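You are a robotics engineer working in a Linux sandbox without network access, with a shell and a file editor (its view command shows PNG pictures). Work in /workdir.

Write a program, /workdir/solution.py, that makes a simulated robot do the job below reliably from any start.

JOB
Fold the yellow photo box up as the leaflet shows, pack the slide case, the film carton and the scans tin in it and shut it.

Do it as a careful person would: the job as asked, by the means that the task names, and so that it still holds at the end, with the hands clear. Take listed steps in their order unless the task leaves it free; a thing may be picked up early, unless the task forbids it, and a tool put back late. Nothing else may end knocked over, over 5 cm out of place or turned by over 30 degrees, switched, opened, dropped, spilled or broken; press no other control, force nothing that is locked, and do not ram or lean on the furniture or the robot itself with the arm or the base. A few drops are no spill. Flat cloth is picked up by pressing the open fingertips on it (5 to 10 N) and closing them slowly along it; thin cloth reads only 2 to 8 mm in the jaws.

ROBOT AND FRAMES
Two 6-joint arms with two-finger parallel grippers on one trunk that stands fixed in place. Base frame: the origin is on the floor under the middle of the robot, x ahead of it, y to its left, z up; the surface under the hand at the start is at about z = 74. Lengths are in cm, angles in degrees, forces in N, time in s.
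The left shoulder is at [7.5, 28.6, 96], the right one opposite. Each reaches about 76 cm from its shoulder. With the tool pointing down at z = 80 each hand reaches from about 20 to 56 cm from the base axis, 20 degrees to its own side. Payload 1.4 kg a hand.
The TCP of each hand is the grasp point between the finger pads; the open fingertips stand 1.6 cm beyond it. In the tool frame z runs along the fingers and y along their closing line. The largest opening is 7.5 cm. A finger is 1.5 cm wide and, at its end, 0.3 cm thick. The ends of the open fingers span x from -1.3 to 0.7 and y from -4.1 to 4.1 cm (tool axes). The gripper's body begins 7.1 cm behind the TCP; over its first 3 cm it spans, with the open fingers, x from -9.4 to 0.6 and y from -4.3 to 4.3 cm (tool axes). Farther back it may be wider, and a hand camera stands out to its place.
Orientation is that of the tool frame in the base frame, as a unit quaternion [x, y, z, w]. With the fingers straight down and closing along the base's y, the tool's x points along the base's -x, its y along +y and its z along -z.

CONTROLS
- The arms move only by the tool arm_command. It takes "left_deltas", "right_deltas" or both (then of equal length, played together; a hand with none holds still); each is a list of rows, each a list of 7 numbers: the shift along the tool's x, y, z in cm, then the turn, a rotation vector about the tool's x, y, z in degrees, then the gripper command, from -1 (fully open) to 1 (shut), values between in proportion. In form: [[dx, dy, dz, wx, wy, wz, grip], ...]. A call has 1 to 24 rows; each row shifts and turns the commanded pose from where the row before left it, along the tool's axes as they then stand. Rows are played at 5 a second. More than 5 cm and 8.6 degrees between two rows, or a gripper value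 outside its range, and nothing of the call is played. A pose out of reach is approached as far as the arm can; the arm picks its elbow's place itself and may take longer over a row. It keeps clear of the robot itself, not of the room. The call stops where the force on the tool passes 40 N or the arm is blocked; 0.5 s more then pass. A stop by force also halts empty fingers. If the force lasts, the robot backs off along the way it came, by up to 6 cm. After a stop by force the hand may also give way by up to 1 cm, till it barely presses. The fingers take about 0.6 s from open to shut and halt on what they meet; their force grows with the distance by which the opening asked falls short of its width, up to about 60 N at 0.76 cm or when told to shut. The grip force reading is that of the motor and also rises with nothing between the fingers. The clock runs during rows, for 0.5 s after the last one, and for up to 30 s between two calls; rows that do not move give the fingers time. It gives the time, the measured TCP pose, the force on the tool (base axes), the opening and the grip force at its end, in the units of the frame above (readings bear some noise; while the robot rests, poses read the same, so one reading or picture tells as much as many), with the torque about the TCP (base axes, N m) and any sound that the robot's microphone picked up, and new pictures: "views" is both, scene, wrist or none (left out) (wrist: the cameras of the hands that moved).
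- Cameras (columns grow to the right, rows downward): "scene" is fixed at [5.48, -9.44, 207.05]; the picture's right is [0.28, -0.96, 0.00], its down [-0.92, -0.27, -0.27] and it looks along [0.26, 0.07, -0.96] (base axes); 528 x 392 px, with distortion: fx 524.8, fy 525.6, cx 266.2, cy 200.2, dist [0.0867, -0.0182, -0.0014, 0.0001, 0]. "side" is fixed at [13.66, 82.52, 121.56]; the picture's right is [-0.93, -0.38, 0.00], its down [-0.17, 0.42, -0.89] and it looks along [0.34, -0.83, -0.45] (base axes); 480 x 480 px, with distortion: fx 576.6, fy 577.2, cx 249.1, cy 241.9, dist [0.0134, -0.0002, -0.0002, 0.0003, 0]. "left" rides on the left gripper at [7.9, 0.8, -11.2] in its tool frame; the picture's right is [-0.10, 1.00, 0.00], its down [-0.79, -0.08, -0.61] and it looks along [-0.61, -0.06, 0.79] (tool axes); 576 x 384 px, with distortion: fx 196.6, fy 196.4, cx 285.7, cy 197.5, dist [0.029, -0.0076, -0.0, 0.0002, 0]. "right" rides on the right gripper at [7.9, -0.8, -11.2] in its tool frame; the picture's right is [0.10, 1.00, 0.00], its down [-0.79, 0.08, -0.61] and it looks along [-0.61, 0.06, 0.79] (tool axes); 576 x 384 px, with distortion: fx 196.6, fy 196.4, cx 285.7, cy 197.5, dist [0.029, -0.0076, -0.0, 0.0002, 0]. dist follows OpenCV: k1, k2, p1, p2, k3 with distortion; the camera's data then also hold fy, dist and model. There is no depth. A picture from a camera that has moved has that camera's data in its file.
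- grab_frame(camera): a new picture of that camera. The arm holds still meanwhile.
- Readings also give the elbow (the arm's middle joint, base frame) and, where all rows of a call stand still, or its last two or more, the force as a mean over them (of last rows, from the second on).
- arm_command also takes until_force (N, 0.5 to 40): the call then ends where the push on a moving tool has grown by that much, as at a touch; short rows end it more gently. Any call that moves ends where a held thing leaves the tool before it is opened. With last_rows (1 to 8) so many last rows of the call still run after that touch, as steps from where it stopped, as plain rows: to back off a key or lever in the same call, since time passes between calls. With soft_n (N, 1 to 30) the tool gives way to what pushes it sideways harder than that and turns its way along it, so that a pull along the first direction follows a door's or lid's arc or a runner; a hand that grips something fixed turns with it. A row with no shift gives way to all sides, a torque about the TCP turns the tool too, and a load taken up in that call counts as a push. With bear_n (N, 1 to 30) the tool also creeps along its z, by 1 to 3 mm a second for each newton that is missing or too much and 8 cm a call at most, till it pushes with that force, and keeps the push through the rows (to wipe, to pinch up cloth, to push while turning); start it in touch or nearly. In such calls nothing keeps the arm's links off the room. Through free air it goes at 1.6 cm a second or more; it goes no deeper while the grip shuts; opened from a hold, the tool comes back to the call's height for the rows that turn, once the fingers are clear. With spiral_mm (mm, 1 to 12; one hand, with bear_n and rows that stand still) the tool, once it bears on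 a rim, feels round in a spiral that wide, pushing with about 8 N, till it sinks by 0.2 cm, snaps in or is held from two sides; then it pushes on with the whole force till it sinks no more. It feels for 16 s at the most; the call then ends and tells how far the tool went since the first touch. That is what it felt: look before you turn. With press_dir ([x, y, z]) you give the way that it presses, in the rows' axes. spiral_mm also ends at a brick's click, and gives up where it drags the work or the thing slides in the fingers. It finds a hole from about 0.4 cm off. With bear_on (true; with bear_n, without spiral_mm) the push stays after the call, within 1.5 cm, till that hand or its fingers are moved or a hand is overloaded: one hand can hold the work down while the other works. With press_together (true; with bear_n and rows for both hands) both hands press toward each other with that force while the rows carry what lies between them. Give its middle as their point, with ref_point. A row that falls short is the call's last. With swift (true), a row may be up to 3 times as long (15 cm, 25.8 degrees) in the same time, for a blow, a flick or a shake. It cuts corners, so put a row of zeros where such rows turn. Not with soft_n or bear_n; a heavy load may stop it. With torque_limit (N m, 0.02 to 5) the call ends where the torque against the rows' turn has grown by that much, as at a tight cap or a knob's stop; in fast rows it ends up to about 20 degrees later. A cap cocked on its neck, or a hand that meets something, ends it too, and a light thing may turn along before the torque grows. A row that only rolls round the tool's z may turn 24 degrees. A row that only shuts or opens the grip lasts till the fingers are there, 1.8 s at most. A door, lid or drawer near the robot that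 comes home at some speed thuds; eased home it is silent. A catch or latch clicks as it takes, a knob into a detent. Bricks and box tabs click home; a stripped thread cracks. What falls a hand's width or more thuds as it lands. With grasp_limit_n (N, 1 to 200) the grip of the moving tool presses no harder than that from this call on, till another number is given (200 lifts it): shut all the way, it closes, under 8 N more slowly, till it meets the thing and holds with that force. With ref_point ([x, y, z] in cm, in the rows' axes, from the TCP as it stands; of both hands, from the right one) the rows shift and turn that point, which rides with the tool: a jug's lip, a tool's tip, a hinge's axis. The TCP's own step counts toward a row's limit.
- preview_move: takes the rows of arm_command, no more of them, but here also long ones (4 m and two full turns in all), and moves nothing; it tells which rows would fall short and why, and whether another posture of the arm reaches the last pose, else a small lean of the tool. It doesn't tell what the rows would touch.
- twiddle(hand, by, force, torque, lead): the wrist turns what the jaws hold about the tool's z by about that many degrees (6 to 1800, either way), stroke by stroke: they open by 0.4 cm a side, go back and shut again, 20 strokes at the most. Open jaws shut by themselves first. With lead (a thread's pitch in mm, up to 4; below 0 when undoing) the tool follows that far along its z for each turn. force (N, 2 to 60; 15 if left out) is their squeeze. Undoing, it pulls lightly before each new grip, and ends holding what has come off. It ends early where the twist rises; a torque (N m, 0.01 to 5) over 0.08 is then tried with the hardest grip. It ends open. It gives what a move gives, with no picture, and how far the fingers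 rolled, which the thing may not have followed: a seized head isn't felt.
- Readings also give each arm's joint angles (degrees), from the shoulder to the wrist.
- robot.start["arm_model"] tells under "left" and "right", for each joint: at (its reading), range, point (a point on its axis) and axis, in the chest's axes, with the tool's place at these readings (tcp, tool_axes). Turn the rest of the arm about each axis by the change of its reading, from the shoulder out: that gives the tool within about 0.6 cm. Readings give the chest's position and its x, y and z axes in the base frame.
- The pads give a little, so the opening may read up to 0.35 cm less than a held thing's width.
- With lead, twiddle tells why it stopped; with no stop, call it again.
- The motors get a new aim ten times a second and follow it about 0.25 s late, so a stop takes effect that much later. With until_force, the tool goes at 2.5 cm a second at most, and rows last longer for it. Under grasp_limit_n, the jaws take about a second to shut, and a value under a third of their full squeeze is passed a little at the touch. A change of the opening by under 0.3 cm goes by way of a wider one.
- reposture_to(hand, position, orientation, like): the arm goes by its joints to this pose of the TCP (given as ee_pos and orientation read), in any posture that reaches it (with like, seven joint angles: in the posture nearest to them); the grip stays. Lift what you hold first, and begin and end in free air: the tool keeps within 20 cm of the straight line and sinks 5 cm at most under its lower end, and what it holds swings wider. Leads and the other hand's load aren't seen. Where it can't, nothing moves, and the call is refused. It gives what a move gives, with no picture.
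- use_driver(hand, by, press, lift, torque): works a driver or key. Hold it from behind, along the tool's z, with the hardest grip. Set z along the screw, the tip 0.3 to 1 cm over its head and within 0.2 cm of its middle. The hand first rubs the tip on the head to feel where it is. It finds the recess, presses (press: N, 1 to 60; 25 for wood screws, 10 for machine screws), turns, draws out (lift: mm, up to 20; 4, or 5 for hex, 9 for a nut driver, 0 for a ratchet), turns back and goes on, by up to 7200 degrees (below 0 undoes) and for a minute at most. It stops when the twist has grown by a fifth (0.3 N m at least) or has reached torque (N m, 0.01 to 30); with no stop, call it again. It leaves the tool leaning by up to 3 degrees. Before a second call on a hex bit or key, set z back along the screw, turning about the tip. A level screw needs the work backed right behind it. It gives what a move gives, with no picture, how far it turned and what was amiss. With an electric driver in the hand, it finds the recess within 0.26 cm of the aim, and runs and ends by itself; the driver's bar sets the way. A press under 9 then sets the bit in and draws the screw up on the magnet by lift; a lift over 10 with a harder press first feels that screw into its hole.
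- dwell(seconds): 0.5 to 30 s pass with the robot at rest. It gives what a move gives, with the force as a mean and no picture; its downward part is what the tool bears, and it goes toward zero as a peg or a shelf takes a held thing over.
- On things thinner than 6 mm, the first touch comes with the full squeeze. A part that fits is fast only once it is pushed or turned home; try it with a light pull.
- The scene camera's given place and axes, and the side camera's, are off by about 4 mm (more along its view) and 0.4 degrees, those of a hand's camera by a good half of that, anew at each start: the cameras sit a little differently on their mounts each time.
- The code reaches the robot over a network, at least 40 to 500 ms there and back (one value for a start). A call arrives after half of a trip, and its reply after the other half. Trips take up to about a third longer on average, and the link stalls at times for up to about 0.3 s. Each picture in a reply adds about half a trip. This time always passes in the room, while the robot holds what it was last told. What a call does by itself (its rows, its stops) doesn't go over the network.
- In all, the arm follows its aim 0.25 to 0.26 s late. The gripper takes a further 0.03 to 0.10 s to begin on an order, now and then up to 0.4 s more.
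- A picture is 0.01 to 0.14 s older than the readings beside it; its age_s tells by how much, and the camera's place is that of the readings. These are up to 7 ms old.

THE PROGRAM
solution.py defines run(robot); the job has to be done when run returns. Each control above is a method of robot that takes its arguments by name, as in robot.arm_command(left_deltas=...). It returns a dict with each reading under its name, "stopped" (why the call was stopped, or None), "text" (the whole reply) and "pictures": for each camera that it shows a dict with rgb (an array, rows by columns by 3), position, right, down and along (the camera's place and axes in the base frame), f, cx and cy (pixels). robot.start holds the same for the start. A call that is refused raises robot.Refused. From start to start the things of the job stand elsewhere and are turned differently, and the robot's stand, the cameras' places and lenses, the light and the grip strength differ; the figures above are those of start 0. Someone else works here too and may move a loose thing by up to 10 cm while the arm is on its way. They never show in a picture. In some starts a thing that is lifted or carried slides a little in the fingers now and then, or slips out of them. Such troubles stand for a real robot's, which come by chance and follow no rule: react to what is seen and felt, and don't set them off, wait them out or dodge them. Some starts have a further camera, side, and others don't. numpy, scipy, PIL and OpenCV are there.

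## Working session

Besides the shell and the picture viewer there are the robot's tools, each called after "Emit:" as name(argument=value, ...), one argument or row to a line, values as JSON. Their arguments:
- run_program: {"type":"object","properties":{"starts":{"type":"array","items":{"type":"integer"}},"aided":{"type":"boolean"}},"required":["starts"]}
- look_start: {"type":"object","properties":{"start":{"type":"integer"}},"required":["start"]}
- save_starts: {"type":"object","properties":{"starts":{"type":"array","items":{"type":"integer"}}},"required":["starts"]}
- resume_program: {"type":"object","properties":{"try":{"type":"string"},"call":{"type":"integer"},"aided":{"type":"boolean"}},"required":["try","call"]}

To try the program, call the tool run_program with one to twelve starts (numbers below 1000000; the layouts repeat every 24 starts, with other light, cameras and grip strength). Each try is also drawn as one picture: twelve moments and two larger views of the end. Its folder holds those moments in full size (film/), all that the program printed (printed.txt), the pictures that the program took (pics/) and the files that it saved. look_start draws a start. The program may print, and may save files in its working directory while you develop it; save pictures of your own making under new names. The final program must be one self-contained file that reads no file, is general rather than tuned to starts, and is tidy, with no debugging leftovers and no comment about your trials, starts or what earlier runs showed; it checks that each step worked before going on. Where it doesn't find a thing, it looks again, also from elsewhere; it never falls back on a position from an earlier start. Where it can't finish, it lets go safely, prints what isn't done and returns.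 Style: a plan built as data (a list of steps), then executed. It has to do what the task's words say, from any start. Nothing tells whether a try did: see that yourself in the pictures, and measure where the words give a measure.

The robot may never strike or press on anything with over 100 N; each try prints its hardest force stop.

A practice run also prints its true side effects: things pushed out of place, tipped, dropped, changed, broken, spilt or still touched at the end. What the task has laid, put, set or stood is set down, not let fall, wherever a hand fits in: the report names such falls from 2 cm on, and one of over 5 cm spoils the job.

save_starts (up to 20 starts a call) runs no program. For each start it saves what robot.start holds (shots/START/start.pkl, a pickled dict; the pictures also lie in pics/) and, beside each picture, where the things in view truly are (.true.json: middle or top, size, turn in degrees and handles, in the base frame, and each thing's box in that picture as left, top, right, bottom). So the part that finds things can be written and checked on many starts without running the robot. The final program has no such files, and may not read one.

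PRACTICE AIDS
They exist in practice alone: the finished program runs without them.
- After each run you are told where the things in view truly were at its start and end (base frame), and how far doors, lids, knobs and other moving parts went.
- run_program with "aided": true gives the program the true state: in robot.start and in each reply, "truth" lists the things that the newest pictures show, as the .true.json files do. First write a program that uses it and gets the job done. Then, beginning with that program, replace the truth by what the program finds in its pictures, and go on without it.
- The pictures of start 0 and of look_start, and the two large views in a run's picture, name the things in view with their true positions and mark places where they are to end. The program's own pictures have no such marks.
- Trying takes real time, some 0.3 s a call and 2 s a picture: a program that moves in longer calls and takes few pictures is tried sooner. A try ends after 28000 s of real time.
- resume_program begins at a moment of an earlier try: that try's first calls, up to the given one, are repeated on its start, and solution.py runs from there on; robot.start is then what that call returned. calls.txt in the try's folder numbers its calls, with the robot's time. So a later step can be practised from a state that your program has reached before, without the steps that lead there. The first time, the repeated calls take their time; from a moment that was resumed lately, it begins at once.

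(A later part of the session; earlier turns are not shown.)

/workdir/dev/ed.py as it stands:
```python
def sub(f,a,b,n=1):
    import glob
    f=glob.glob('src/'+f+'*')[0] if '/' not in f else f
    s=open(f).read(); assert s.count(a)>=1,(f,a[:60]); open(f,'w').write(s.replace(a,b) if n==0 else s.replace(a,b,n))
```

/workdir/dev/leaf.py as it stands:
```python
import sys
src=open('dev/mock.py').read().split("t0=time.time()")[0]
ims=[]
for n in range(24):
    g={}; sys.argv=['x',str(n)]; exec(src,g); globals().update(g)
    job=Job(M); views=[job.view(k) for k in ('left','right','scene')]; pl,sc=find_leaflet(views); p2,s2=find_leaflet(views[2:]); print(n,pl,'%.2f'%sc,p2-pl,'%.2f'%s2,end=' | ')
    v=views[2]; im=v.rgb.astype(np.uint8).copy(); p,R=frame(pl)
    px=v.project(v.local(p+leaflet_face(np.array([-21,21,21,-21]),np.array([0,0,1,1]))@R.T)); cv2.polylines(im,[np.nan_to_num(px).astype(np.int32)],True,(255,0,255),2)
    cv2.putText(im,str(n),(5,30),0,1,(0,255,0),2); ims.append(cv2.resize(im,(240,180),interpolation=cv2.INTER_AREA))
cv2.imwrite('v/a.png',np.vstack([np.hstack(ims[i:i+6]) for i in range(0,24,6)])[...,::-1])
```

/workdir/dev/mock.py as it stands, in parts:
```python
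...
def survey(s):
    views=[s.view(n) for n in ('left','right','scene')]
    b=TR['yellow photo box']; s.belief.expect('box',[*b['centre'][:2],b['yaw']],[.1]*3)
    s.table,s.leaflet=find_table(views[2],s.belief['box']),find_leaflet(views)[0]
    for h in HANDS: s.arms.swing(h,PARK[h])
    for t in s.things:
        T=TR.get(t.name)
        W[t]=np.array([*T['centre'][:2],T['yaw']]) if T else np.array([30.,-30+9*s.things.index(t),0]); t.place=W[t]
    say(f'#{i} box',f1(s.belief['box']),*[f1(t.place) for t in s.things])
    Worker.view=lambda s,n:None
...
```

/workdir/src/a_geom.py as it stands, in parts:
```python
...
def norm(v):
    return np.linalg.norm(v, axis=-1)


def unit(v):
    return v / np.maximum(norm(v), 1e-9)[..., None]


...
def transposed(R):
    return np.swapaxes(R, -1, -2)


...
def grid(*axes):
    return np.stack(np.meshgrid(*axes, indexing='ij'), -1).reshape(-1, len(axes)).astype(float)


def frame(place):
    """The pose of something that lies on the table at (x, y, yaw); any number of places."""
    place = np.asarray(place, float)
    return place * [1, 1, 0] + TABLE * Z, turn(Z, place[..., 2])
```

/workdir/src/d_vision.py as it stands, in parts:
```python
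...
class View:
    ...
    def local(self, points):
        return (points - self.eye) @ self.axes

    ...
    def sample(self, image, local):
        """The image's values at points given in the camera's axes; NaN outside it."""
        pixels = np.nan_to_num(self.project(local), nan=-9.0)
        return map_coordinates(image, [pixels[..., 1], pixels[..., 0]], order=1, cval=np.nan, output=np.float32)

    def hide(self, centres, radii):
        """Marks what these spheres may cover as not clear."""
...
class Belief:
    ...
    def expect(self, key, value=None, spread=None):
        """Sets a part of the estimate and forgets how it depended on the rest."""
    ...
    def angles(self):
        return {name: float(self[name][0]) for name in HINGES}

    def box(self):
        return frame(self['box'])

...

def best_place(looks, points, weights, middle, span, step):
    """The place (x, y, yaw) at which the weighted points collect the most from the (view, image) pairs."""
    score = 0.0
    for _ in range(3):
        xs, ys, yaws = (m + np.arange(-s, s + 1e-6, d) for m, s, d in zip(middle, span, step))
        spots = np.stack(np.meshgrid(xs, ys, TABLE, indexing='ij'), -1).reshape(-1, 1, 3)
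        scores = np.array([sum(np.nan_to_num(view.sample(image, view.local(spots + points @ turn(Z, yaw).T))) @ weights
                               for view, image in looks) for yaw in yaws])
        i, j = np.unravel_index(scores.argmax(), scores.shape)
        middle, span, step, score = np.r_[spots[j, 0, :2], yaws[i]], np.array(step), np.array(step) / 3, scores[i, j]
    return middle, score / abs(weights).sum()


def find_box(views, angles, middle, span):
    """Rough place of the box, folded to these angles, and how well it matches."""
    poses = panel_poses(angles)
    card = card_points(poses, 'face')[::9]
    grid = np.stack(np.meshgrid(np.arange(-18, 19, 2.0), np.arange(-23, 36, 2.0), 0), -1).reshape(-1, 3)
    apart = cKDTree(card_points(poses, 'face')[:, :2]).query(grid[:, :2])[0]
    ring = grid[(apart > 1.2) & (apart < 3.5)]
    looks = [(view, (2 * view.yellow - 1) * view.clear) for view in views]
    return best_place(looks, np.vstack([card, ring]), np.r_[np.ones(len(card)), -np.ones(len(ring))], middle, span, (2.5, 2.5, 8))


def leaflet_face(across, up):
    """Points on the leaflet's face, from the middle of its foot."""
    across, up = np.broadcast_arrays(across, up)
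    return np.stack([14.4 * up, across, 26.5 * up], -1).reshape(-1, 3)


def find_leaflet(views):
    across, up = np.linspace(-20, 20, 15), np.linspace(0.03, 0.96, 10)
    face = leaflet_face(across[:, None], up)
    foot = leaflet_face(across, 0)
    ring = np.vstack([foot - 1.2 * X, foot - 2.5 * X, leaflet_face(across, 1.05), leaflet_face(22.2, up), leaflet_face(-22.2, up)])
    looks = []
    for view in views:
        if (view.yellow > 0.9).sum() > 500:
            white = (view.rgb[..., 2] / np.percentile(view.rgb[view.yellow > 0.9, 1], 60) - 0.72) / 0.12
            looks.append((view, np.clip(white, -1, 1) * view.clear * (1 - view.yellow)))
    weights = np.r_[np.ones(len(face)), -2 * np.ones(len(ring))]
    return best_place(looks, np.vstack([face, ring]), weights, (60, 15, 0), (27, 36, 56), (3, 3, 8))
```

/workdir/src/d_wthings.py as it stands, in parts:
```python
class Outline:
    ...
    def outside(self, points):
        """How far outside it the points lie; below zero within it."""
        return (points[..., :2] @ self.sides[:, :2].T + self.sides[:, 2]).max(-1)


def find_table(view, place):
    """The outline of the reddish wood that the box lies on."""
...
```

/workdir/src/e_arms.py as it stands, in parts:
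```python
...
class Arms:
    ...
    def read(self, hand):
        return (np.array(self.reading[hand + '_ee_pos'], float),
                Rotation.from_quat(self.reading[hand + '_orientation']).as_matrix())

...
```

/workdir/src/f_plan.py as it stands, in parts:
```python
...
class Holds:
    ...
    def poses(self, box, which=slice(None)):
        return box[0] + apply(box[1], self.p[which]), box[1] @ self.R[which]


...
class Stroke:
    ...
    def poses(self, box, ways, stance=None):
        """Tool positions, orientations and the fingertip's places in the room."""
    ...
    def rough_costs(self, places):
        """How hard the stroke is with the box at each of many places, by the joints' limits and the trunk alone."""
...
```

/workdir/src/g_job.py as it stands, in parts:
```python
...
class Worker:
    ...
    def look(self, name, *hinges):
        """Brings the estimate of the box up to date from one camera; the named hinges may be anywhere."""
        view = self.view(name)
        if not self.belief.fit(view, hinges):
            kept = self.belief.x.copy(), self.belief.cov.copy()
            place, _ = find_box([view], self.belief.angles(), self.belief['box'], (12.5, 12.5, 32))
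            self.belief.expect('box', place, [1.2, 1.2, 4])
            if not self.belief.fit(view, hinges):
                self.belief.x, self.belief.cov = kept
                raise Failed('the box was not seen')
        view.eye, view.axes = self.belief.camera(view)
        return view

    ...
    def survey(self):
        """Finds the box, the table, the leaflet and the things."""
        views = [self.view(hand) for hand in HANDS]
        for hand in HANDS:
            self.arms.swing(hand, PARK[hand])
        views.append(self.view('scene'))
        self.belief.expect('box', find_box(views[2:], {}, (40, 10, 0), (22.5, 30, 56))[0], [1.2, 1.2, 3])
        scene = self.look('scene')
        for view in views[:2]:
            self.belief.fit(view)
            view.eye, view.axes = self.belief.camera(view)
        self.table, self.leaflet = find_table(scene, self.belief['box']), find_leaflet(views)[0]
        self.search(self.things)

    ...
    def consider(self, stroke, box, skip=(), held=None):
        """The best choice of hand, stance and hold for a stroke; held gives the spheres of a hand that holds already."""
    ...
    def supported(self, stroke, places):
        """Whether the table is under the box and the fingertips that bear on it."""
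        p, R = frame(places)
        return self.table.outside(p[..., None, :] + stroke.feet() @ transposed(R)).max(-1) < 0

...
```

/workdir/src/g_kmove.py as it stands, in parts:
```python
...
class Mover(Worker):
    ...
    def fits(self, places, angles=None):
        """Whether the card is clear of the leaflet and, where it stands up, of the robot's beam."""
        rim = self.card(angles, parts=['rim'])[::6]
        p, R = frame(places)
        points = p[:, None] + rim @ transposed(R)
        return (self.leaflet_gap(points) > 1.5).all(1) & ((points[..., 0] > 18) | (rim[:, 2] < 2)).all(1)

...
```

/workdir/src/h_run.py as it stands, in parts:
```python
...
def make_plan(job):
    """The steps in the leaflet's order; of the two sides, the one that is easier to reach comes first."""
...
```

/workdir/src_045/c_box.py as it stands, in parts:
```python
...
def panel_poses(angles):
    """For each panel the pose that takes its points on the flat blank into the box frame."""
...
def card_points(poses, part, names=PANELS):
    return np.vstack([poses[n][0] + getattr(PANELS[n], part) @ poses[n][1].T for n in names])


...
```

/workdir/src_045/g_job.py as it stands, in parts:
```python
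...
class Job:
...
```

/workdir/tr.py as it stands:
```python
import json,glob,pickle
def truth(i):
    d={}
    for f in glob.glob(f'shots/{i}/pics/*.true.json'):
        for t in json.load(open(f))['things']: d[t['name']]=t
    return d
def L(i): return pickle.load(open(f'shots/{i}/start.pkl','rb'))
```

View /workdir/v/a.png

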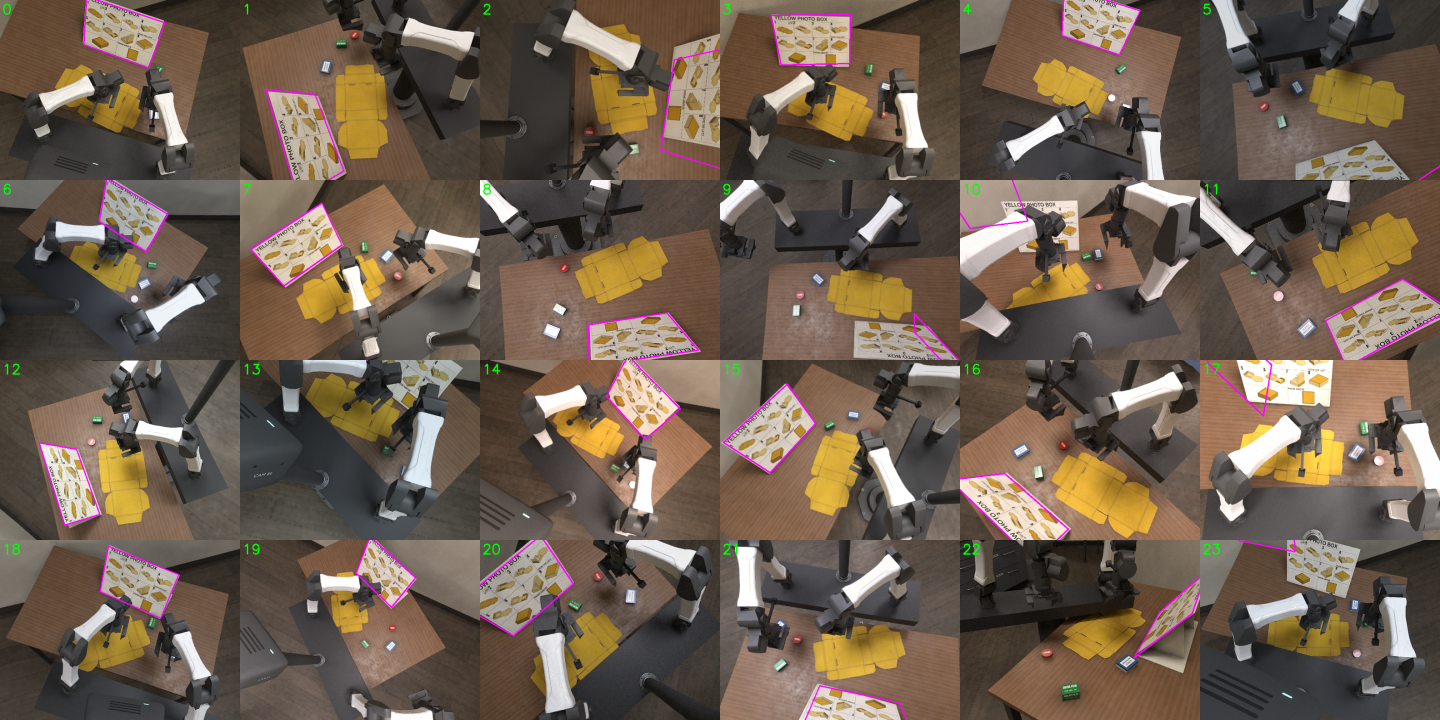

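```bash
cd /workdir && python3 - <<'E'
import sys; sys.path.insert(0,'dev')
from ed import sub
s=open('src/d_vision.py').read(); i=s.index('def find_leaflet')
open('src/d_vision.py','w').write(s[:i]+'''def find_leaflet(views):
    """The place of the leaflet, which is white paper with yellow drawings; the box has to be hidden in the views."""
    across, up = np.linspace(-20, 20, 15), np.linspace(0.03, 0.96, 10)
    face = leaflet_face(across[:, None], up)
    foot = leaflet_face(across, 0)
    ring = np.vstack([foot - 1.2 * X, foot - 2.5 * X, leaflet_face(across, 1.05), leaflet_face(22.2, up), leaflet_face(-22.2, up)])
    looks = []
    for view in views:
        if (view.yellow > 0.9).sum() > 500:
            white = np.clip((view.rgb[..., 2] / np.percentile(view.rgb[view.yellow > 0.9, 1], 60) - 0.6) / 0.15, 0, 1)
            drawn = (view.yellow > 0.9) * (view.clear > 0.9) * (cv2.blur(white, (21, 21)) > 0.2)
            apart = cv2.distanceTransform(1 - cv2.erode(drawn.astype(np.uint8), np.ones((2, 2))), cv2.DIST_L2, 3)
            paper = np.maximum(white, drawn) * np.clip(2 - apart / 35, 0.4, 1)
            looks.append((view, (2 * paper - 1) * view.clear))
    weights = np.r_[np.ones(len(face)), -np.ones(len(ring))]
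    return best_place(looks, np.vstack([face, ring]), weights, (57, 18, 0), (30, 36, 56), (3, 3, 8))


''')
sub('g_job','''        self.table, self.leaflet = find_table(scene, self.belief['box']), find_leaflet(views)[0]
''','''        self.table, (p, R) = find_table(scene, self.belief['box']), self.belief.box()
        card = p + self.card(parts=['face'])[::3] @ R.T
        for view in (*views[:2], scene):
            view.hide(card, np.full(len(card), 2.0))
        self.leaflet = find_leaflet([*views[:2], scene])[0]
''')
sub('dev/mock.py',"""    s.table,s.leaflet=find_table(views[2],s.belief['box']),find_leaflet(views)[0]
""","""    s.table=find_table(views[2],s.belief['box']); p,R=s.belief.box(); card=p+s.card(parts=['face'])[::3]@R.T
    for v in views: v.hide(card,np.full(len(card),3.0))
    s.leaflet=find_leaflet(views)[0]; s.views=views
""")
sub('dev/leaf.py',"views=[job.view(k) for k in ('left','right','scene')];","g['say']=lambda *a:0; job.survey(); views=job.views;")
E
python3 dev/leaf.py
```

```text
0 [61.3 10.7 -6.2] 0.91 [ 0.  -0.7  1.8] 0.74 | 1 [ 66.7  44.  -33.8] 0.57 [ -2.  -24.3  36.4] 0.56 | 2 [60.  16.7 -8.9] 0.49 [ 0.  0. -0.] 0.38 | 3 [65.3 18.7  5.3] 0.81 [-0.3 -1.3  0.9] 0.57 | 4 [80.3  7.7 -2.7] 0.68 [ 0.  -0.7  0. ] 0.64 | 5 [69.7 -1.   3.6] 0.49 [ -3.7   2.  -11.6] 0.47 | 6 [53.   5.3  0.9] 1.10 [ 0.3  0.7 -1.8] 0.56 | 7 [66.  31.3  5.3] 0.90 [-1.7 -1.   1.8] 0.65 | 8 [72.3 25.  -1.8] 0.76 [0. 0. 0.] 0.67 | 9 [62.  22.  -2.7] 0.75 [-0.3  0.  -1.8] 0.55 | 10 [54.  12.  -3.6] 0.57 [  7.  -21.   69.3] 0.22 | 11 [67.7 11.3  0.9] 0.71 [0. 0. 0.] 0.65 | 12 [61.7 11.   2.7] 0.86 [0. 0. 0.] 0.68 | 13 [50.7  6.  24.9] 0.26 [-12.3  -5.7 -75.6] 0.11 | 14 [59.3 15.  -5.3] 0.74 [0. 0. 0.] 0.58 | 15 [76.3  7.7 -8. ] 0.81 [ 0.   0.7 -1.8] 0.70 | 16 [63.   8.3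  8. ] 0.81 [-1.   0.3 -0.9] 0.55 | 17 [58.  11.3 -0.9] 0.76 [ 2.   1.  -5.3] 0.49 | 18 [66.3 17.3 -8. ] 0.66 [-0.7 -0.3 -1.8] 0.58 | 19 [ 56.7  55.7 -50.7] 0.76 [  0.3 -25.3  64.9] 0.57 | 20 [57.3 17.  -0.9] 0.77 [0.3 0.3 0.9] 0.43 | 21 [57.  18.3 -1.8] 0.89 [-0.3 -2.3 -3.6] 0.51 | 22 [35.7 48.  24.9] 0.40 [  4.3 -11.    4.4] 0.30 | 23 [61.7 10.  -4.4] 0.77 [ 0.7  0.  -0.9] 0.55 | 
```

View /workdir/v/a.png

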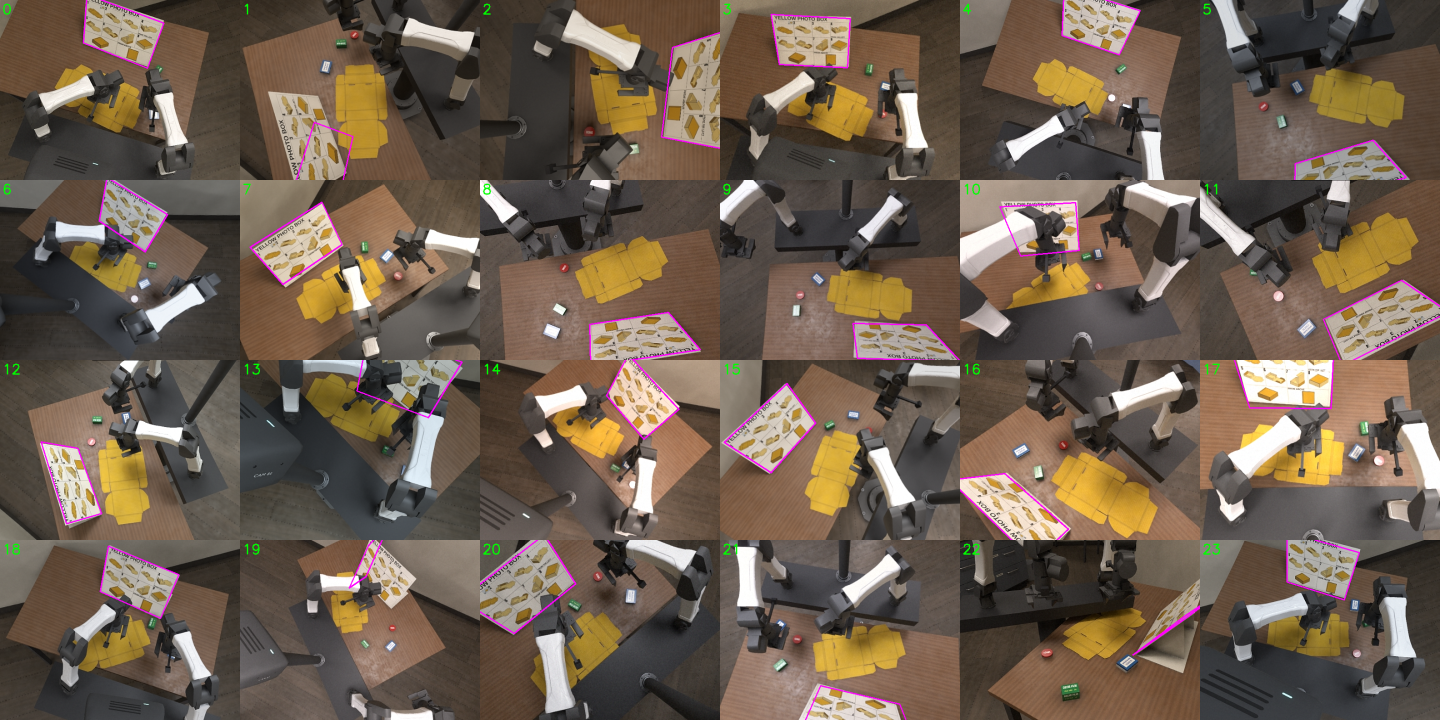

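```bash
cd /workdir && python3 - <<'E'
import sys; sys.path.insert(0,'dev')
from ed import sub
s=open('src/d_vision.py').read(); i=s.index('def best_place'); j=s.index('def find_box')
s=s[:i]+'''def best_place(score, middle, span, step):
    """The place (x, y, yaw) with the highest score, which is a function of many poses."""
    for _ in range(3):
        xs, ys, yaws = (m + np.arange(-s, s + 1e-6, d) for m, s, d in zip(middle, span, step))
        places = grid(yaws, xs, ys)[:, [1, 2, 0]]
        scores = np.concatenate([score(*frame(part)) for part in np.split(places, len(yaws))])
        middle, span, step = places[scores.argmax()], np.array(step), np.array(step) / 3
    return middle


def gathered(view, image, p, R, points):
    """The sum of an image over some points, for each of their poses."""
    return np.nan_to_num(view.sample(image, view.local(p[:, None] + points @ transposed(R)))).sum(1)


def find_box(view, angles, middle, span):
    """Rough place of the box, folded to these angles."""
    card, around = card_points(panel_poses(angles), 'face'), grid(np.arange(-18, 19, 2.0), np.arange(-23, 36, 2.0), 0)
    apart = cKDTree(card[:, :2]).query(around[:, :2])[0]
    ring, image = around[(apart > 1.2) & (apart < 3.5)], (2 * view.yellow - 1) * view.clear
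    return best_place(lambda p, R: gathered(view, image, p, R, card[::9]) - gathered(view, image, p, R, ring), middle, span, (2.5, 2.5, 8))


def leaflet_face(across, up):
    """Points on the leaflet's face, from the middle of its foot."""
    across, up = np.broadcast_arrays(across, up)
    return np.stack([14.4 * up, across, 26.5 * up], -1).reshape(-1, 3)


def find_leaflet(views, table):
    """The place of the leaflet, which is white paper with yellow drawings; the box has to be hidden in the views."""
    across, up = np.linspace(-20, 20, 15), np.linspace(0.03, 0.96, 10)
    face, foot = leaflet_face(across[:, None], up), leaflet_face(across, 0)
    ring = np.vstack([foot - 1.2 * X, foot - 2.5 * X, foot - 4 * X, leaflet_face(22.2, up), leaflet_face(-22.2, up)])
    images = {}
    for view in views:
        if (view.yellow > 0.9).sum() > 500:
            white = np.clip((view.rgb[..., 2] / np.percentile(view.rgb[view.yellow > 0.9, 1], 60) - 0.6) / 0.15, 0, 1)
            drawn = (view.yellow > 0.9) * (view.clear > 0.9) * (cv2.blur(white, (21, 21)) > 0.2)
            apart = cv2.distanceTransform(1 - cv2.erode(drawn.astype(np.uint8), np.ones((2, 2))), cv2.DIST_L2, 3)
            images[view] = (2 * np.maximum(white, drawn) * np.clip(2 - apart / 35, 0.4, 1) - 1) * view.clear

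    def score(p, R):
        total = -20 * np.maximum(table.outside(p[:, None] + foot @ transposed(R)).max(1) - 8, 0)
        for view, image in images.items():
            facing = np.maximum((unit(view.eye - p - R @ face.mean(0)) * (R @ [-0.88, 0, 0.48])).sum(1), 0.1)
            total += facing * gathered(view, image, p, R, face) - 0.5 * gathered(view, image, p, R, ring)
        return total

    return best_place(score, (57, 18, 0), (30, 36, 56), (3, 3, 8))


'''
open('src/d_vision.py','w').write(s)
sub('g_job',"find_leaflet([*views[:2], scene])[0]","find_leaflet([*views[:2], scene], self.table)")
sub('g_job',"place, _ = find_box([view], self","place = find_box(view, self")
sub('g_job',"find_box(views[2:], {}, (40, 10, 0), (22.5, 30, 56))[0]","find_box(self.view('scene'), {}, (40, 10, 0), (22.5, 30, 56))")
sub('g_job',"        views.append(self.view('scene'))\n","")
sub('g_job',"views[:2]","views",0)
sub('dev/mock.py',"find_leaflet(views)[0]","find_leaflet(views,s.table)")
sub('dev/leaf.py',"pl,sc=find_leaflet(views); p2,s2=find_leaflet(views[2:]); print(n,pl,'%.2f'%sc,p2-pl,'%.2f'%s2,end=' | ')","pl=job.leaflet; print(n,pl,end=' | ')")
E
python3 dev/leaf.py
```

```text
0 [61. 11. -8.] | 1 [63.7 17.7 10.7] | 2 [60.7 16.3 -8.9] | 3 [67.7 18.7  7.1] | 4 [80.3  7.3 -2.7] | 5 [ 45.   42.  -64.9] | 6 [52.7  5.   2.7] | 7 [66.  31.3  5.3] | 8 [72.  24.7 -0.9] | 9 [62.  22.  -2.7] | 10 [54.  10.7  3.6] | 11 [67.7 11.3 -0. ] | 12 [61.7 11.   2.7] | 13 [52.7  7.3 19.6] | 14 [59.3 15.3 -5.3] | 15 [76.3  7.7 -8. ] | 16 [63.3  8.3  6.2] | 17 [58.  11.3 -0.9] | 18 [68.  17.7 -8. ] | 19 [58.7 31.  16. ] | 20 [57.3 17.  -0.9] | 21 [57.  18.3 -1.8] | 22 [ 40.7 -20.7  52.4] | 23 [62.3 10.  -5.3] | 
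```

View /workdir/v/a.png

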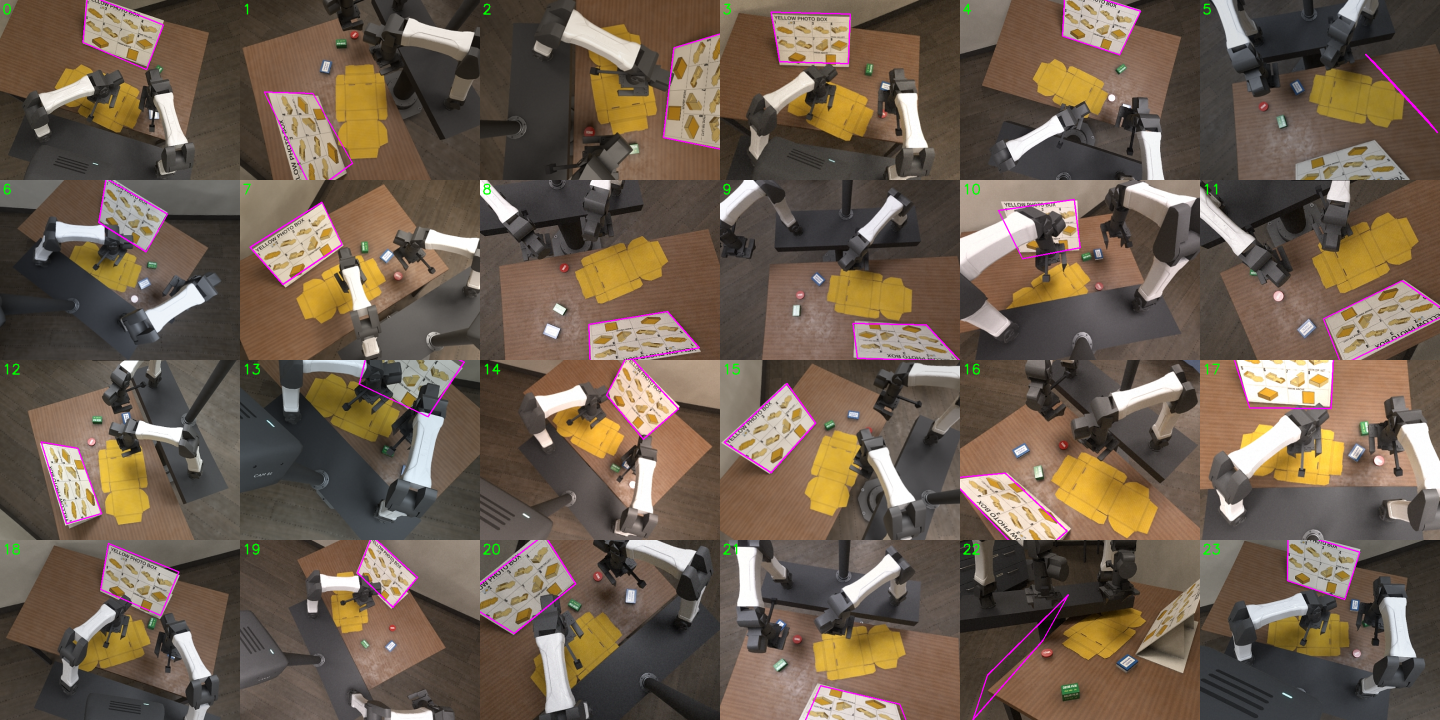

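```bash
cd /workdir && cat > /tmp/l2.py <<'E'
import sys
src=open('dev/mock.py').read().split("t0=time.time()")[0]
rows=[]
for n in (5,13,22):
    g={}; sys.argv=['x',str(n)]; exec(src,g); globals().update(g)
    job=Job(M); g['say']=lambda *a:0; job.survey(); a=[];b=[]
    for view in job.views:
        ref=np.percentile(view.rgb[view.yellow > 0.9, 1], 60)
        white = np.clip((view.rgb[..., 2] / ref - 0.6) / 0.15, 0, 1)
        drawn = (view.yellow > 0.9) * (view.clear > 0.9) * (cv2.blur(white, (21, 21)) > 0.2)
        a.append(cv2.resize(view.rgb*(.4+.6*view.clear[...,None]),(250,170),interpolation=cv2.INTER_AREA)); b.append(cv2.resize(np.dstack([drawn*1.,white,view.clear*.3])*255,(250,170),interpolation=cv2.INTER_AREA))
    rows.append(np.hstack(a+b))
cv2.imwrite('v/a.png',np.vstack(rows)[...,::-1].astype(np.uint8))
E
python3 /tmp/l2.py
```

```text
(no output)
```

View /workdir/v/a.png

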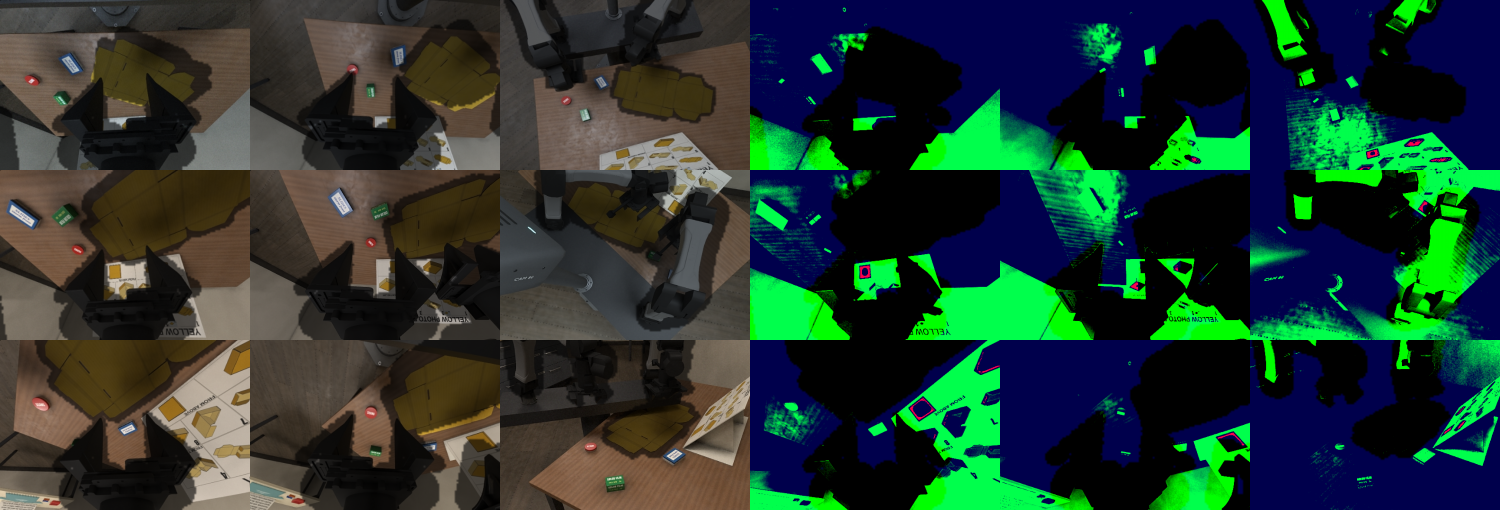

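```bash
cd /workdir && python3 - <<'E'
import sys; sys.path.insert(0,'dev')
from ed import sub
s=open('src/d_vision.py').read(); i=s.index("            white = np.clip((view.rgb[..., 2]"); j=s.index('    def score(p, R)')
s=s[:i]+'''            bright = cv2.morphologyEx(view.rgb[..., 1], cv2.MORPH_CLOSE, np.ones((7, 7)))
            bright /= np.percentile(view.rgb[view.yellow > 0.9, 1], 60)
            images[view] = np.clip((bright - 0.85) / 0.15, -1, 1) * view.clear

'''+s[j:]
s=s.replace("- 0.5 * gathered(view, image, p, R, ring)","- gathered(view, np.maximum(image, 0), p, R, ring)").replace('''"""The place of the leaflet, which is white paper with yellow drawings; the box''','''"""The place of the bright leaflet on the table; the box''')
open('src/d_vision.py','w').write(s)
E
python3 dev/leaf.py
```

```text
0 [61.  10.  -4.4] | 1 [64.  17.3 12.4] | 2 [60.3 17.  -8.9] | 3 [67.  18.7  8.9] | 4 [80.3  7.3 -3.6] | 5 [69.3  0.3  3.6] | 6 [54.   5.3  1.8] | 7 [65.3 31.7  7.1] | 8 [72.3 24.3 -1.8] | 9 [62.  22.  -1.8] | 10 [72.3 30.7 25.8] | 11 [68.  12.   3.6] | 12 [61.7 11.   2.7] | 13 [52.   7.3 16. ] | 14 [60.3 15.  -0.9] | 15 [ 77.    9.3 -10.7] | 16 [63.  8.  8.] | 17 [60.  11.3 -0. ] | 18 [ 67.3  18.  -11.6] | 19 [57.7 31.7 16. ] | 20 [58.7 17.   5.3] | 21 [57.  17.  -3.6] | 22 [64.7 51.7 56.9] | 23 [63.   9.3 -1.8] | 
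```

View /workdir/v/a.png

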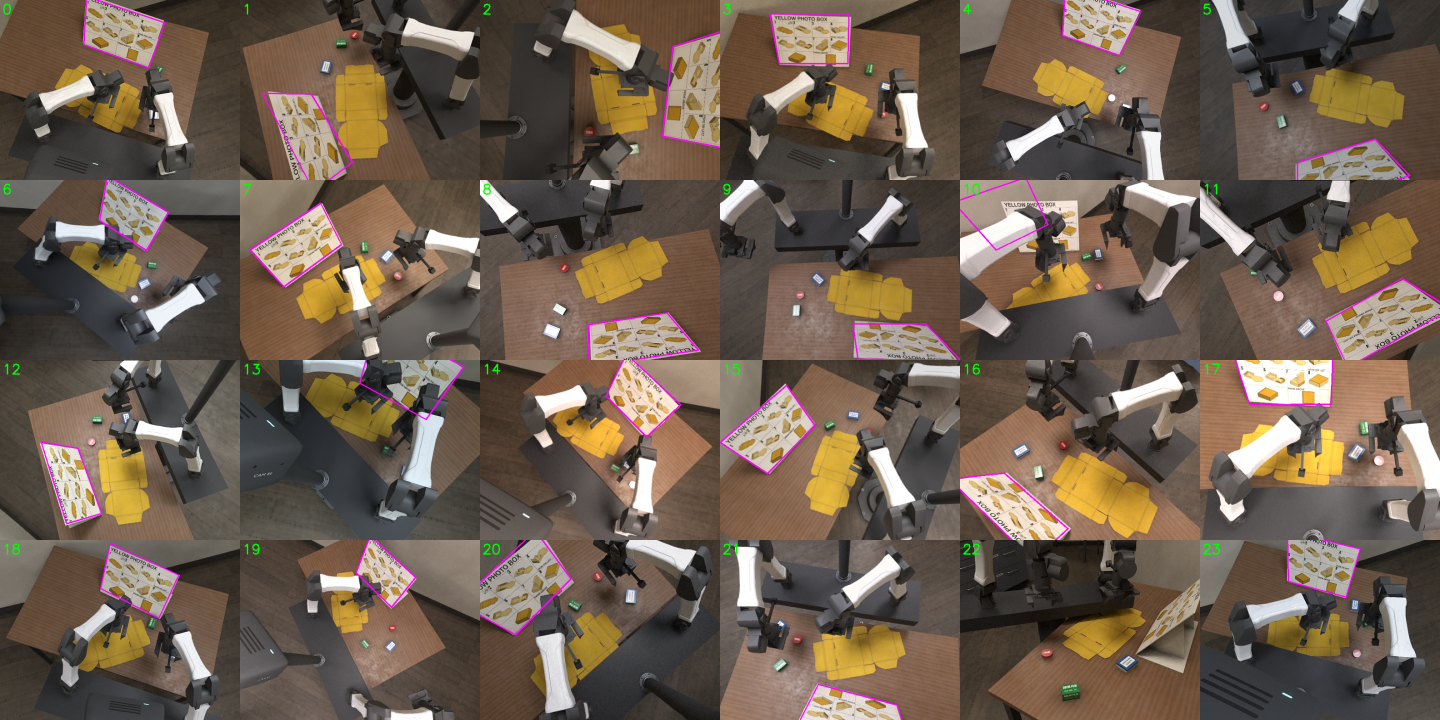

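```bash
cd /workdir && python3 - <<'E'
import sys; sys.path.insert(0,'dev')
from ed import sub
sub('d_vis',"def find_leaflet(views, table):","def find_leaflet(views, table, box):")
sub('d_vis',"leaflet on the table; the box has","leaflet on the table near the box, which has")
sub('d_vis',"        total = -20 * np.maximum(table.outside(p[:, None] + foot @ transposed(R)).max(1) - 8, 0)\n","        total = -20 * (np.maximum(table.outside(p[:, None] + foot @ transposed(R)).max(1) - 8, 0) + np.maximum(norm(p - box) - 40, 0))\n")
sub('g_job',"scene], self.table)","scene], self.table, p)")
sub('dev/mock.py',"find_leaflet(views,s.table)","find_leaflet(views,s.table,p)")
E
python3 dev/leaf.py | tr '|' '\n' | grep -E '^ (10|22) '; cat dev/maps.py
```

```text
 10 [55.7 11.  -3.6] 
 22 [31.3 45.  44.4] 
import sys,time,glob,pickle; sys.path[:0]=['dev','.']
for f in sorted(glob.glob('src/[a-f]_*.py')): exec(open(f).read())
from PIL import Image,ImageDraw
S={'LS':fold_stroke('left side',79),'RS':fold_stroke('right side',79),'IW':fold_stroke('inner wall',14),'LBE':tuck_stroke('left back ear'),'RBE':tuck_stroke('right back ear'),'LFE':tuck_stroke('left front ear'),'RFE':tuck_stroke('right front ear'),'RAISE':raise_stroke(),'ROLL':roll_stroke(),'LW':fold_stroke('left wing',88),'RW':fold_stroke('right wing',88),'FLAP':fold_stroke('flap',45),'BACK':lift_stroke(),'PACK':pack_stroke(),'SHUT':shut_stroke()}
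xs,ys,yaws=np.arange(26,53,2),np.arange(-22,27,3),np.arange(-45,61,15)
if __name__=='__main__':
    P=grid(xs,ys,yaws); im=Image.new('RGB',(40+len(S)*108,14+len(yaws)*90)); d=ImageDraw.Draw(im)
    for k,(n,s) in enumerate(S.items()):
        t=time.time(); c=s.rough_costs(P).reshape(len(xs),len(ys),len(yaws)); print(n,'%.1fs'%(time.time()-t),end=' ')
        d.text((40+k*108,0),n)
        for j,yaw in enumerate(yaws):
            m=c[::-1,::-1,j]; col=np.where(np.isfinite(m)[...,None],np.stack([np.clip(m/5,0,1)*255,255-np.clip(m/5,0,1)*160,0*m],-1),50); col=np.nan_to_num(col).astype(np.uint8); col[7,7]=(0,0,255)
            im.paste(Image.fromarray(col).resize((len(ys)*6,len(xs)*6),Image.NEAREST),(40+k*108,14+j*90)); d.text((2,50+j*90),str(yaw))
    im.save('v/a.png')
```

```bash
cd /workdir && cat > dev/maps2.py <<'E'
# exact costs of the two-handed strokes, without leaflet or table
import sys
sys.argv=['x','21']; exec(open('dev/mock.py').read().split("t0=time.time()")[0]); say=lambda *a:0
job=Job(M); job.survey(); plan=make_plan(job); job.leaflet=np.array([90,0,0.]); xs,ys,yaws=np.arange(31,50,3),np.arange(-10,26,5),[-15,0,15,30]
want=os.environ['S'].split(',')
for s in plan:
    if any(w in s.words for w in want):
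        print(s.words)
        for x in xs[::-1]:
            line=f'{x} '
            for yaw in yaws:
                P=np.array([[x,y,yaw] for y in ys[::-1]],float); r=s.stroke.rough_costs(P)
                for p,c in zip(P,r):
                    if c>9: line+='.'
                    else: e=job.consider(s.stroke,frame(p),job.things); line+='#' if e[0]>9.49 else str(int(round(e[0]))) if e[1]=='left' else 'abcdefghij'[int(round(e[0]))]
                line+='  '
            print(line,flush=True)
    for k,a in s.leaves.items(): job.belief.expect(k,a)
E
export OMP_NUM_THREADS=1 OPENBLAS_NUM_THREADS=1
(S="left back ear,left front ear,front wall up,back wall" timeout 560 python3 dev/maps2.py > /tmp/m1.txt 2>&1 &  S="right back ear,right front ear,roll,shut" timeout 560 python3 dev/maps2.py > /tmp/m2.txt 2>&1; wait); paste <(cut -c1-44 /tmp/m1.txt | awk '{printf "%-46s\n",$0}') /tmp/m2.txt
```

```text
turn the left back ear in                     	turn the right back ear in
49 21111111  22111111  321112##  932#####     	49 ........  ........  .32111#.  722113..  
46 21111111  21111111  211113##  422#####     	46 ........  6.5.5...  32111111  421113..  
43 11111111  11111111  21111###  223#####     	43 335.....  2222222.  21111112  211114..  
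40 11111111  11111112  11112###  224#####     	40 11134...  12111111  21111112  21111..#  
37 11111111  11111113  11125###  6#######     	37 1111223c  11111111  21111124  11112.##  
34 11111111  2111113#  ########  ########     	34 1111112b  11111111  2111112h  11113.##  
31 11111111  ########  ########  ########     	31 11111111  11111111  2111113e  11113###  
turn the left front ear in                    	turn the right front ear in
49 #####ccb  #cbbbbbb  #cbbbbbb  ##cbbbbb     	49 ....#ecc  ........  ........  ........  
46 #####dcb  #dcbbbbb  #bbbbbbb  #cbbbbbb     	46 #..#ddcc  ......f.  ........  ........  
43 ######bb  ##cbbbbb  ebbbbbbb  #bbbbbbb     	43 ###ecccc  ##..cccc  ##......  ##......  
40 ######cb  ##ecbbbb  bbbbbbbb  cbbbbbbb     	40 ###fcccc  ###eccbb  ###...ed  ##4....g  
37 ######fc  ###dbbbb  bbbbbbbb  bbbbbbbb     	37 ###fcccc  ###dccbb  ###4dccc  #5324.gc  
34 ########  ####dbbb  bbbbbbbb  bbbbbbbb     	34 ####dccc  #5dcccbc  #65ccccc  55322ecb  
31 ########  ########  cbbbbbbb  ccccbbbb     	31 ##5#eccc  #fdcccbc  44ccbccc  44312cbb  
fold the front wall up                        	roll the inner wall over the ears
49 bbaaaabb  bbbbabbb  cbbbbbbc  .dddddde     	49 .cbaaaaa  .cbbac..  .cc.....  ........  
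46 baaaaaab  bbbabbbb  cbbbbbbb  dccccccd     	46 .baaaaaa  dbbaad..  dcb.....  ........  
43 aaaaaaab  bbaabbbb  bbbbbbbb  ccbccccc     	43 bbaaaaab  cbaaa...  cbb.....  d.......  
40 aaaaaabb  baaabbbb  bbbbbbbb  cbbbbbcc     	40 baaaaaac  bbaaa...  cba.....  ce......  
37 aaaaaabb  aaabbbbb  bbbbbbbb  bbbbbccc     	37 baaaaaad  baaaa...  bba.....  cc......  
34 bbbbbbbb  aaabbbbb  bbbbbbbb  bbbbbbcc     	34 baaaaab.  baaab...  baa.....  bb......  
31 bbbbbccc  bbbbbbbb  bbbbbbbb  bbbbbbcc     	31 .aaaaac.  aaaac...  baa.....  dd......  
fold the back wall up                         	shut the lid
49 ........  ..##....  ###.....  #.......     	49 .....###  .#####..  .####...  .##.....  
46 ....#5..  ..#6....  ###.....  ........     	46 ....###.  .#####..  #####...  .##.....  
43 ....#4..  ...23...  .###....  ........     	43 ...#####  .#####..  #####...  .##.....  
40 ....#5..  ...32...  .##2....  ........     	40 ...#####  .######.  #####...  ###.....  
37 ....#5..  ...42...  ........  ........     	37 ..######  #######.  ####....  ##......  
34 ....#55.  ...524..  ........  ........     	34 ..######  ######..  ####....  ##......  
31 ....##5.  ...#33..  ........  ........     	31 ..#####.  ######..  ####....  ........  
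```

```bash
cd /workdir && cat > dev/why.py <<'E'
# why.py START x y yaw [first step]: costs of all steps at a place
import sys
A=sys.argv[1:]; sys.argv=['x',A[0]]; exec(open('dev/mock.py').read().split("t0=time.time()")[0])
job=Job(M); job.survey(); plan=make_plan(job); P=np.array(A[1:4],float); print('leaflet',job.leaflet,'table near edge',[next(x for x in np.arange(10,60,.5) if job.table.outside(np.array([x,y]))<0) for y in (-10,5,20)])
for s in plan:
    if 'pack' in s.words and 'case' not in s.words: continue
    k=s.stroke; print(s.words[5:18],'%.0f/%.0f'%(k.rough_costs(P[None])[0],job.consider(k,frame(P),job.things)[0]),'' if job.supported(k,P) else 'UNSUP','' if job.fits(P[None])[0] else 'NOFIT',end='| ')
    for n,a in s.leaves.items(): job.belief.expect(n,a)
print()
E
for a in "0 38 6 0" "3 40 6 0" "9 42 6 0" "11 42 6 0" "6 36 6 0" "8 43 6 0" "4 44 6 0" "15 44 6 0"; do python3 dev/why.py $a; done
```

```text
#0 box [34 6 -9] [34 -20 19] [58 -16 160] [49 -23 42] leaflet [61.  10.  -4.4] table near edge [np.float64(22.5), np.float64(22.5), np.float64(22.5)]
the right sid 1/0  | the left side 2/2  | the edge of t 1/1  | the left back 0/1  | the right bac 0/1  | the left fron 0/1  | the right fro 0/2  | the front wal 0/1  | the inner wal 0/0  |  the tabs int 0/0  | the left wing 3/3  | the right win 0/0  | the flap up 0/1  | the back wall 1/2  | the slide cas 1/1  | the lid 1/inf  | 
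#3 box [40 -0 -16] [57 -27 80] [67 -15 178] [41 -25 67] leaflet [67.  18.7  8.9] table near edge [np.float64(27.0), np.float64(27.0), np.float64(27.0)]
the right sid 2/1  | the left side 3/3 UNSUP | the edge of t 2/1  | the left back 0/1  | the right bac 0/1  | the left fron 0/1  | the right fro 0/2  | the front wal 0/1  | the inner wal 0/0  |  the tabs int 0/0  | the left wing inf/inf UNSUP | the right win 0/0  | the flap up 0/1  | the back wall 1/2  | the slide cas 1/1  | the lid 1/inf  | 
#9 box [43 6 -11] [34 -19 -135] [52 -32 178] [43 -30 93] leaflet [62.  22.  -1.8] table near edge [np.float64(22.5), np.float64(22.5), np.float64(22.5)]
the left side 4/3  | the right sid 2/2  | the edge of t 2/2  | the left back 0/1  | the right bac 0/2  | the left fron 0/1  | the right fro 1/2  | the front wal 0/1  | the inner wal 0/0  |  the tabs int 0/0  | the left wing inf/inf  | the right win 0/0  | the flap up 0/1  | the back wall 1/2  | the slide cas inf/inf  | the lid 1/inf  | 
#11 box [48 17 -1] [68 -18 107] [34 -28 -120] [49 -24 -55] leaflet [68.  12.   3.6] table near edge [np.float64(27.0), np.float64(27.0), np.float64(27.0)]
the right sid 2/2  | the left side 4/3 UNSUP | the edge of t 2/2  | the left back 0/1  | the right bac 0/2  | the left fron 0/1  | the right fro 1/2  | the front wal 0/1  | the inner wal 0/0  |  the tabs int 0/0  | the left wing inf/inf  | the right win 0/0  | the flap up 0/1  | the back wall 1/2  | the slide cas inf/inf  | the lid 1/inf  | 
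#6 box [30 -4 17] [34 -28 -27] [47 -25 -62] [21 -28 -25] leaflet [54.   5.3  1.8] table near edge [np.float64(29.0), np.float64(24.5), np.float64(20.0)]
the right sid 0/1  | the left side 1/3 UNSUP | the edge of t 1/0  | the left back 0/1  | the right bac 0/2  | the left fron 0/2  | the right fro 0/2  | the front wal 0/1  | the inner wal 0/0  |  the tabs int 0/0  | the left wing 1/1  | the right win 0/0  | the flap up 0/1  | the back wall 2/3  | the slide cas 0/0  | the lid 1/inf  | 
#8 box [47 21 12] [72 -15 -121] [62 -10 -130] [40 -5 -42] leaflet [72.3 24.3 -1.8] table near edge [np.float64(32.0), np.float64(32.0), np.float64(32.0)]
the right sid 2/2  | the left side 5/5 UNSUP | the edge of t 2/2  | the left back 0/1  | the right bac 0/2  | the left fron 0/1  | the right fro 1/2  | the front wal 0/1  | the inner wal 0/0  |  the tabs int 0/0  | the left wing inf/inf UNSUP | the right win 0/0  | the flap up 0/1  | the back wall 2/3  | the slide cas inf/inf  | the lid 1/inf  | 
#4 box [46 7 -10] [43 -26 -178] [69 -17 145] [49 -16 83] leaflet [80.3  7.3 -3.6] table near edge [np.float64(33.5), np.float64(33.5), np.float64(33.5)]
the right sid 2/3  | the left side inf/inf UNSUP | the edge of t 2/2  | the left back 0/1  | the right bac 1/2  | the left fron 0/1  | the right fro inf/inf  | the front wal 0/1  | the inner wal 0/0  |  the tabs int 0/0  | the left wing inf/inf UNSUP | the right win 1/1  | the flap up 0/1  | the back wall 2/3  | the slide cas inf/inf  | the lid 1/inf  | 
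#15 box [48 2 12] [53 -30 19] [64 -16 60] [40 -25 152] leaflet [ 77.    9.3 -10.7] table near edge [np.float64(32.5), np.float64(32.5), np.float64(32.5)]
the left side inf/inf UNSUP | the right sid 2/3  | the edge of t 2/2  | the left back 0/1  | the right bac 1/2  | the left fron 0/1  | the right fro inf/inf  | the front wal 0/1  | the inner wal 0/0  |  the tabs int 0/0  | the left wing inf/inf UNSUP | the right win 1/1  | the flap up 0/1  | the back wall 2/3  | the slide cas inf/inf  | the lid 1/inf  | 
```

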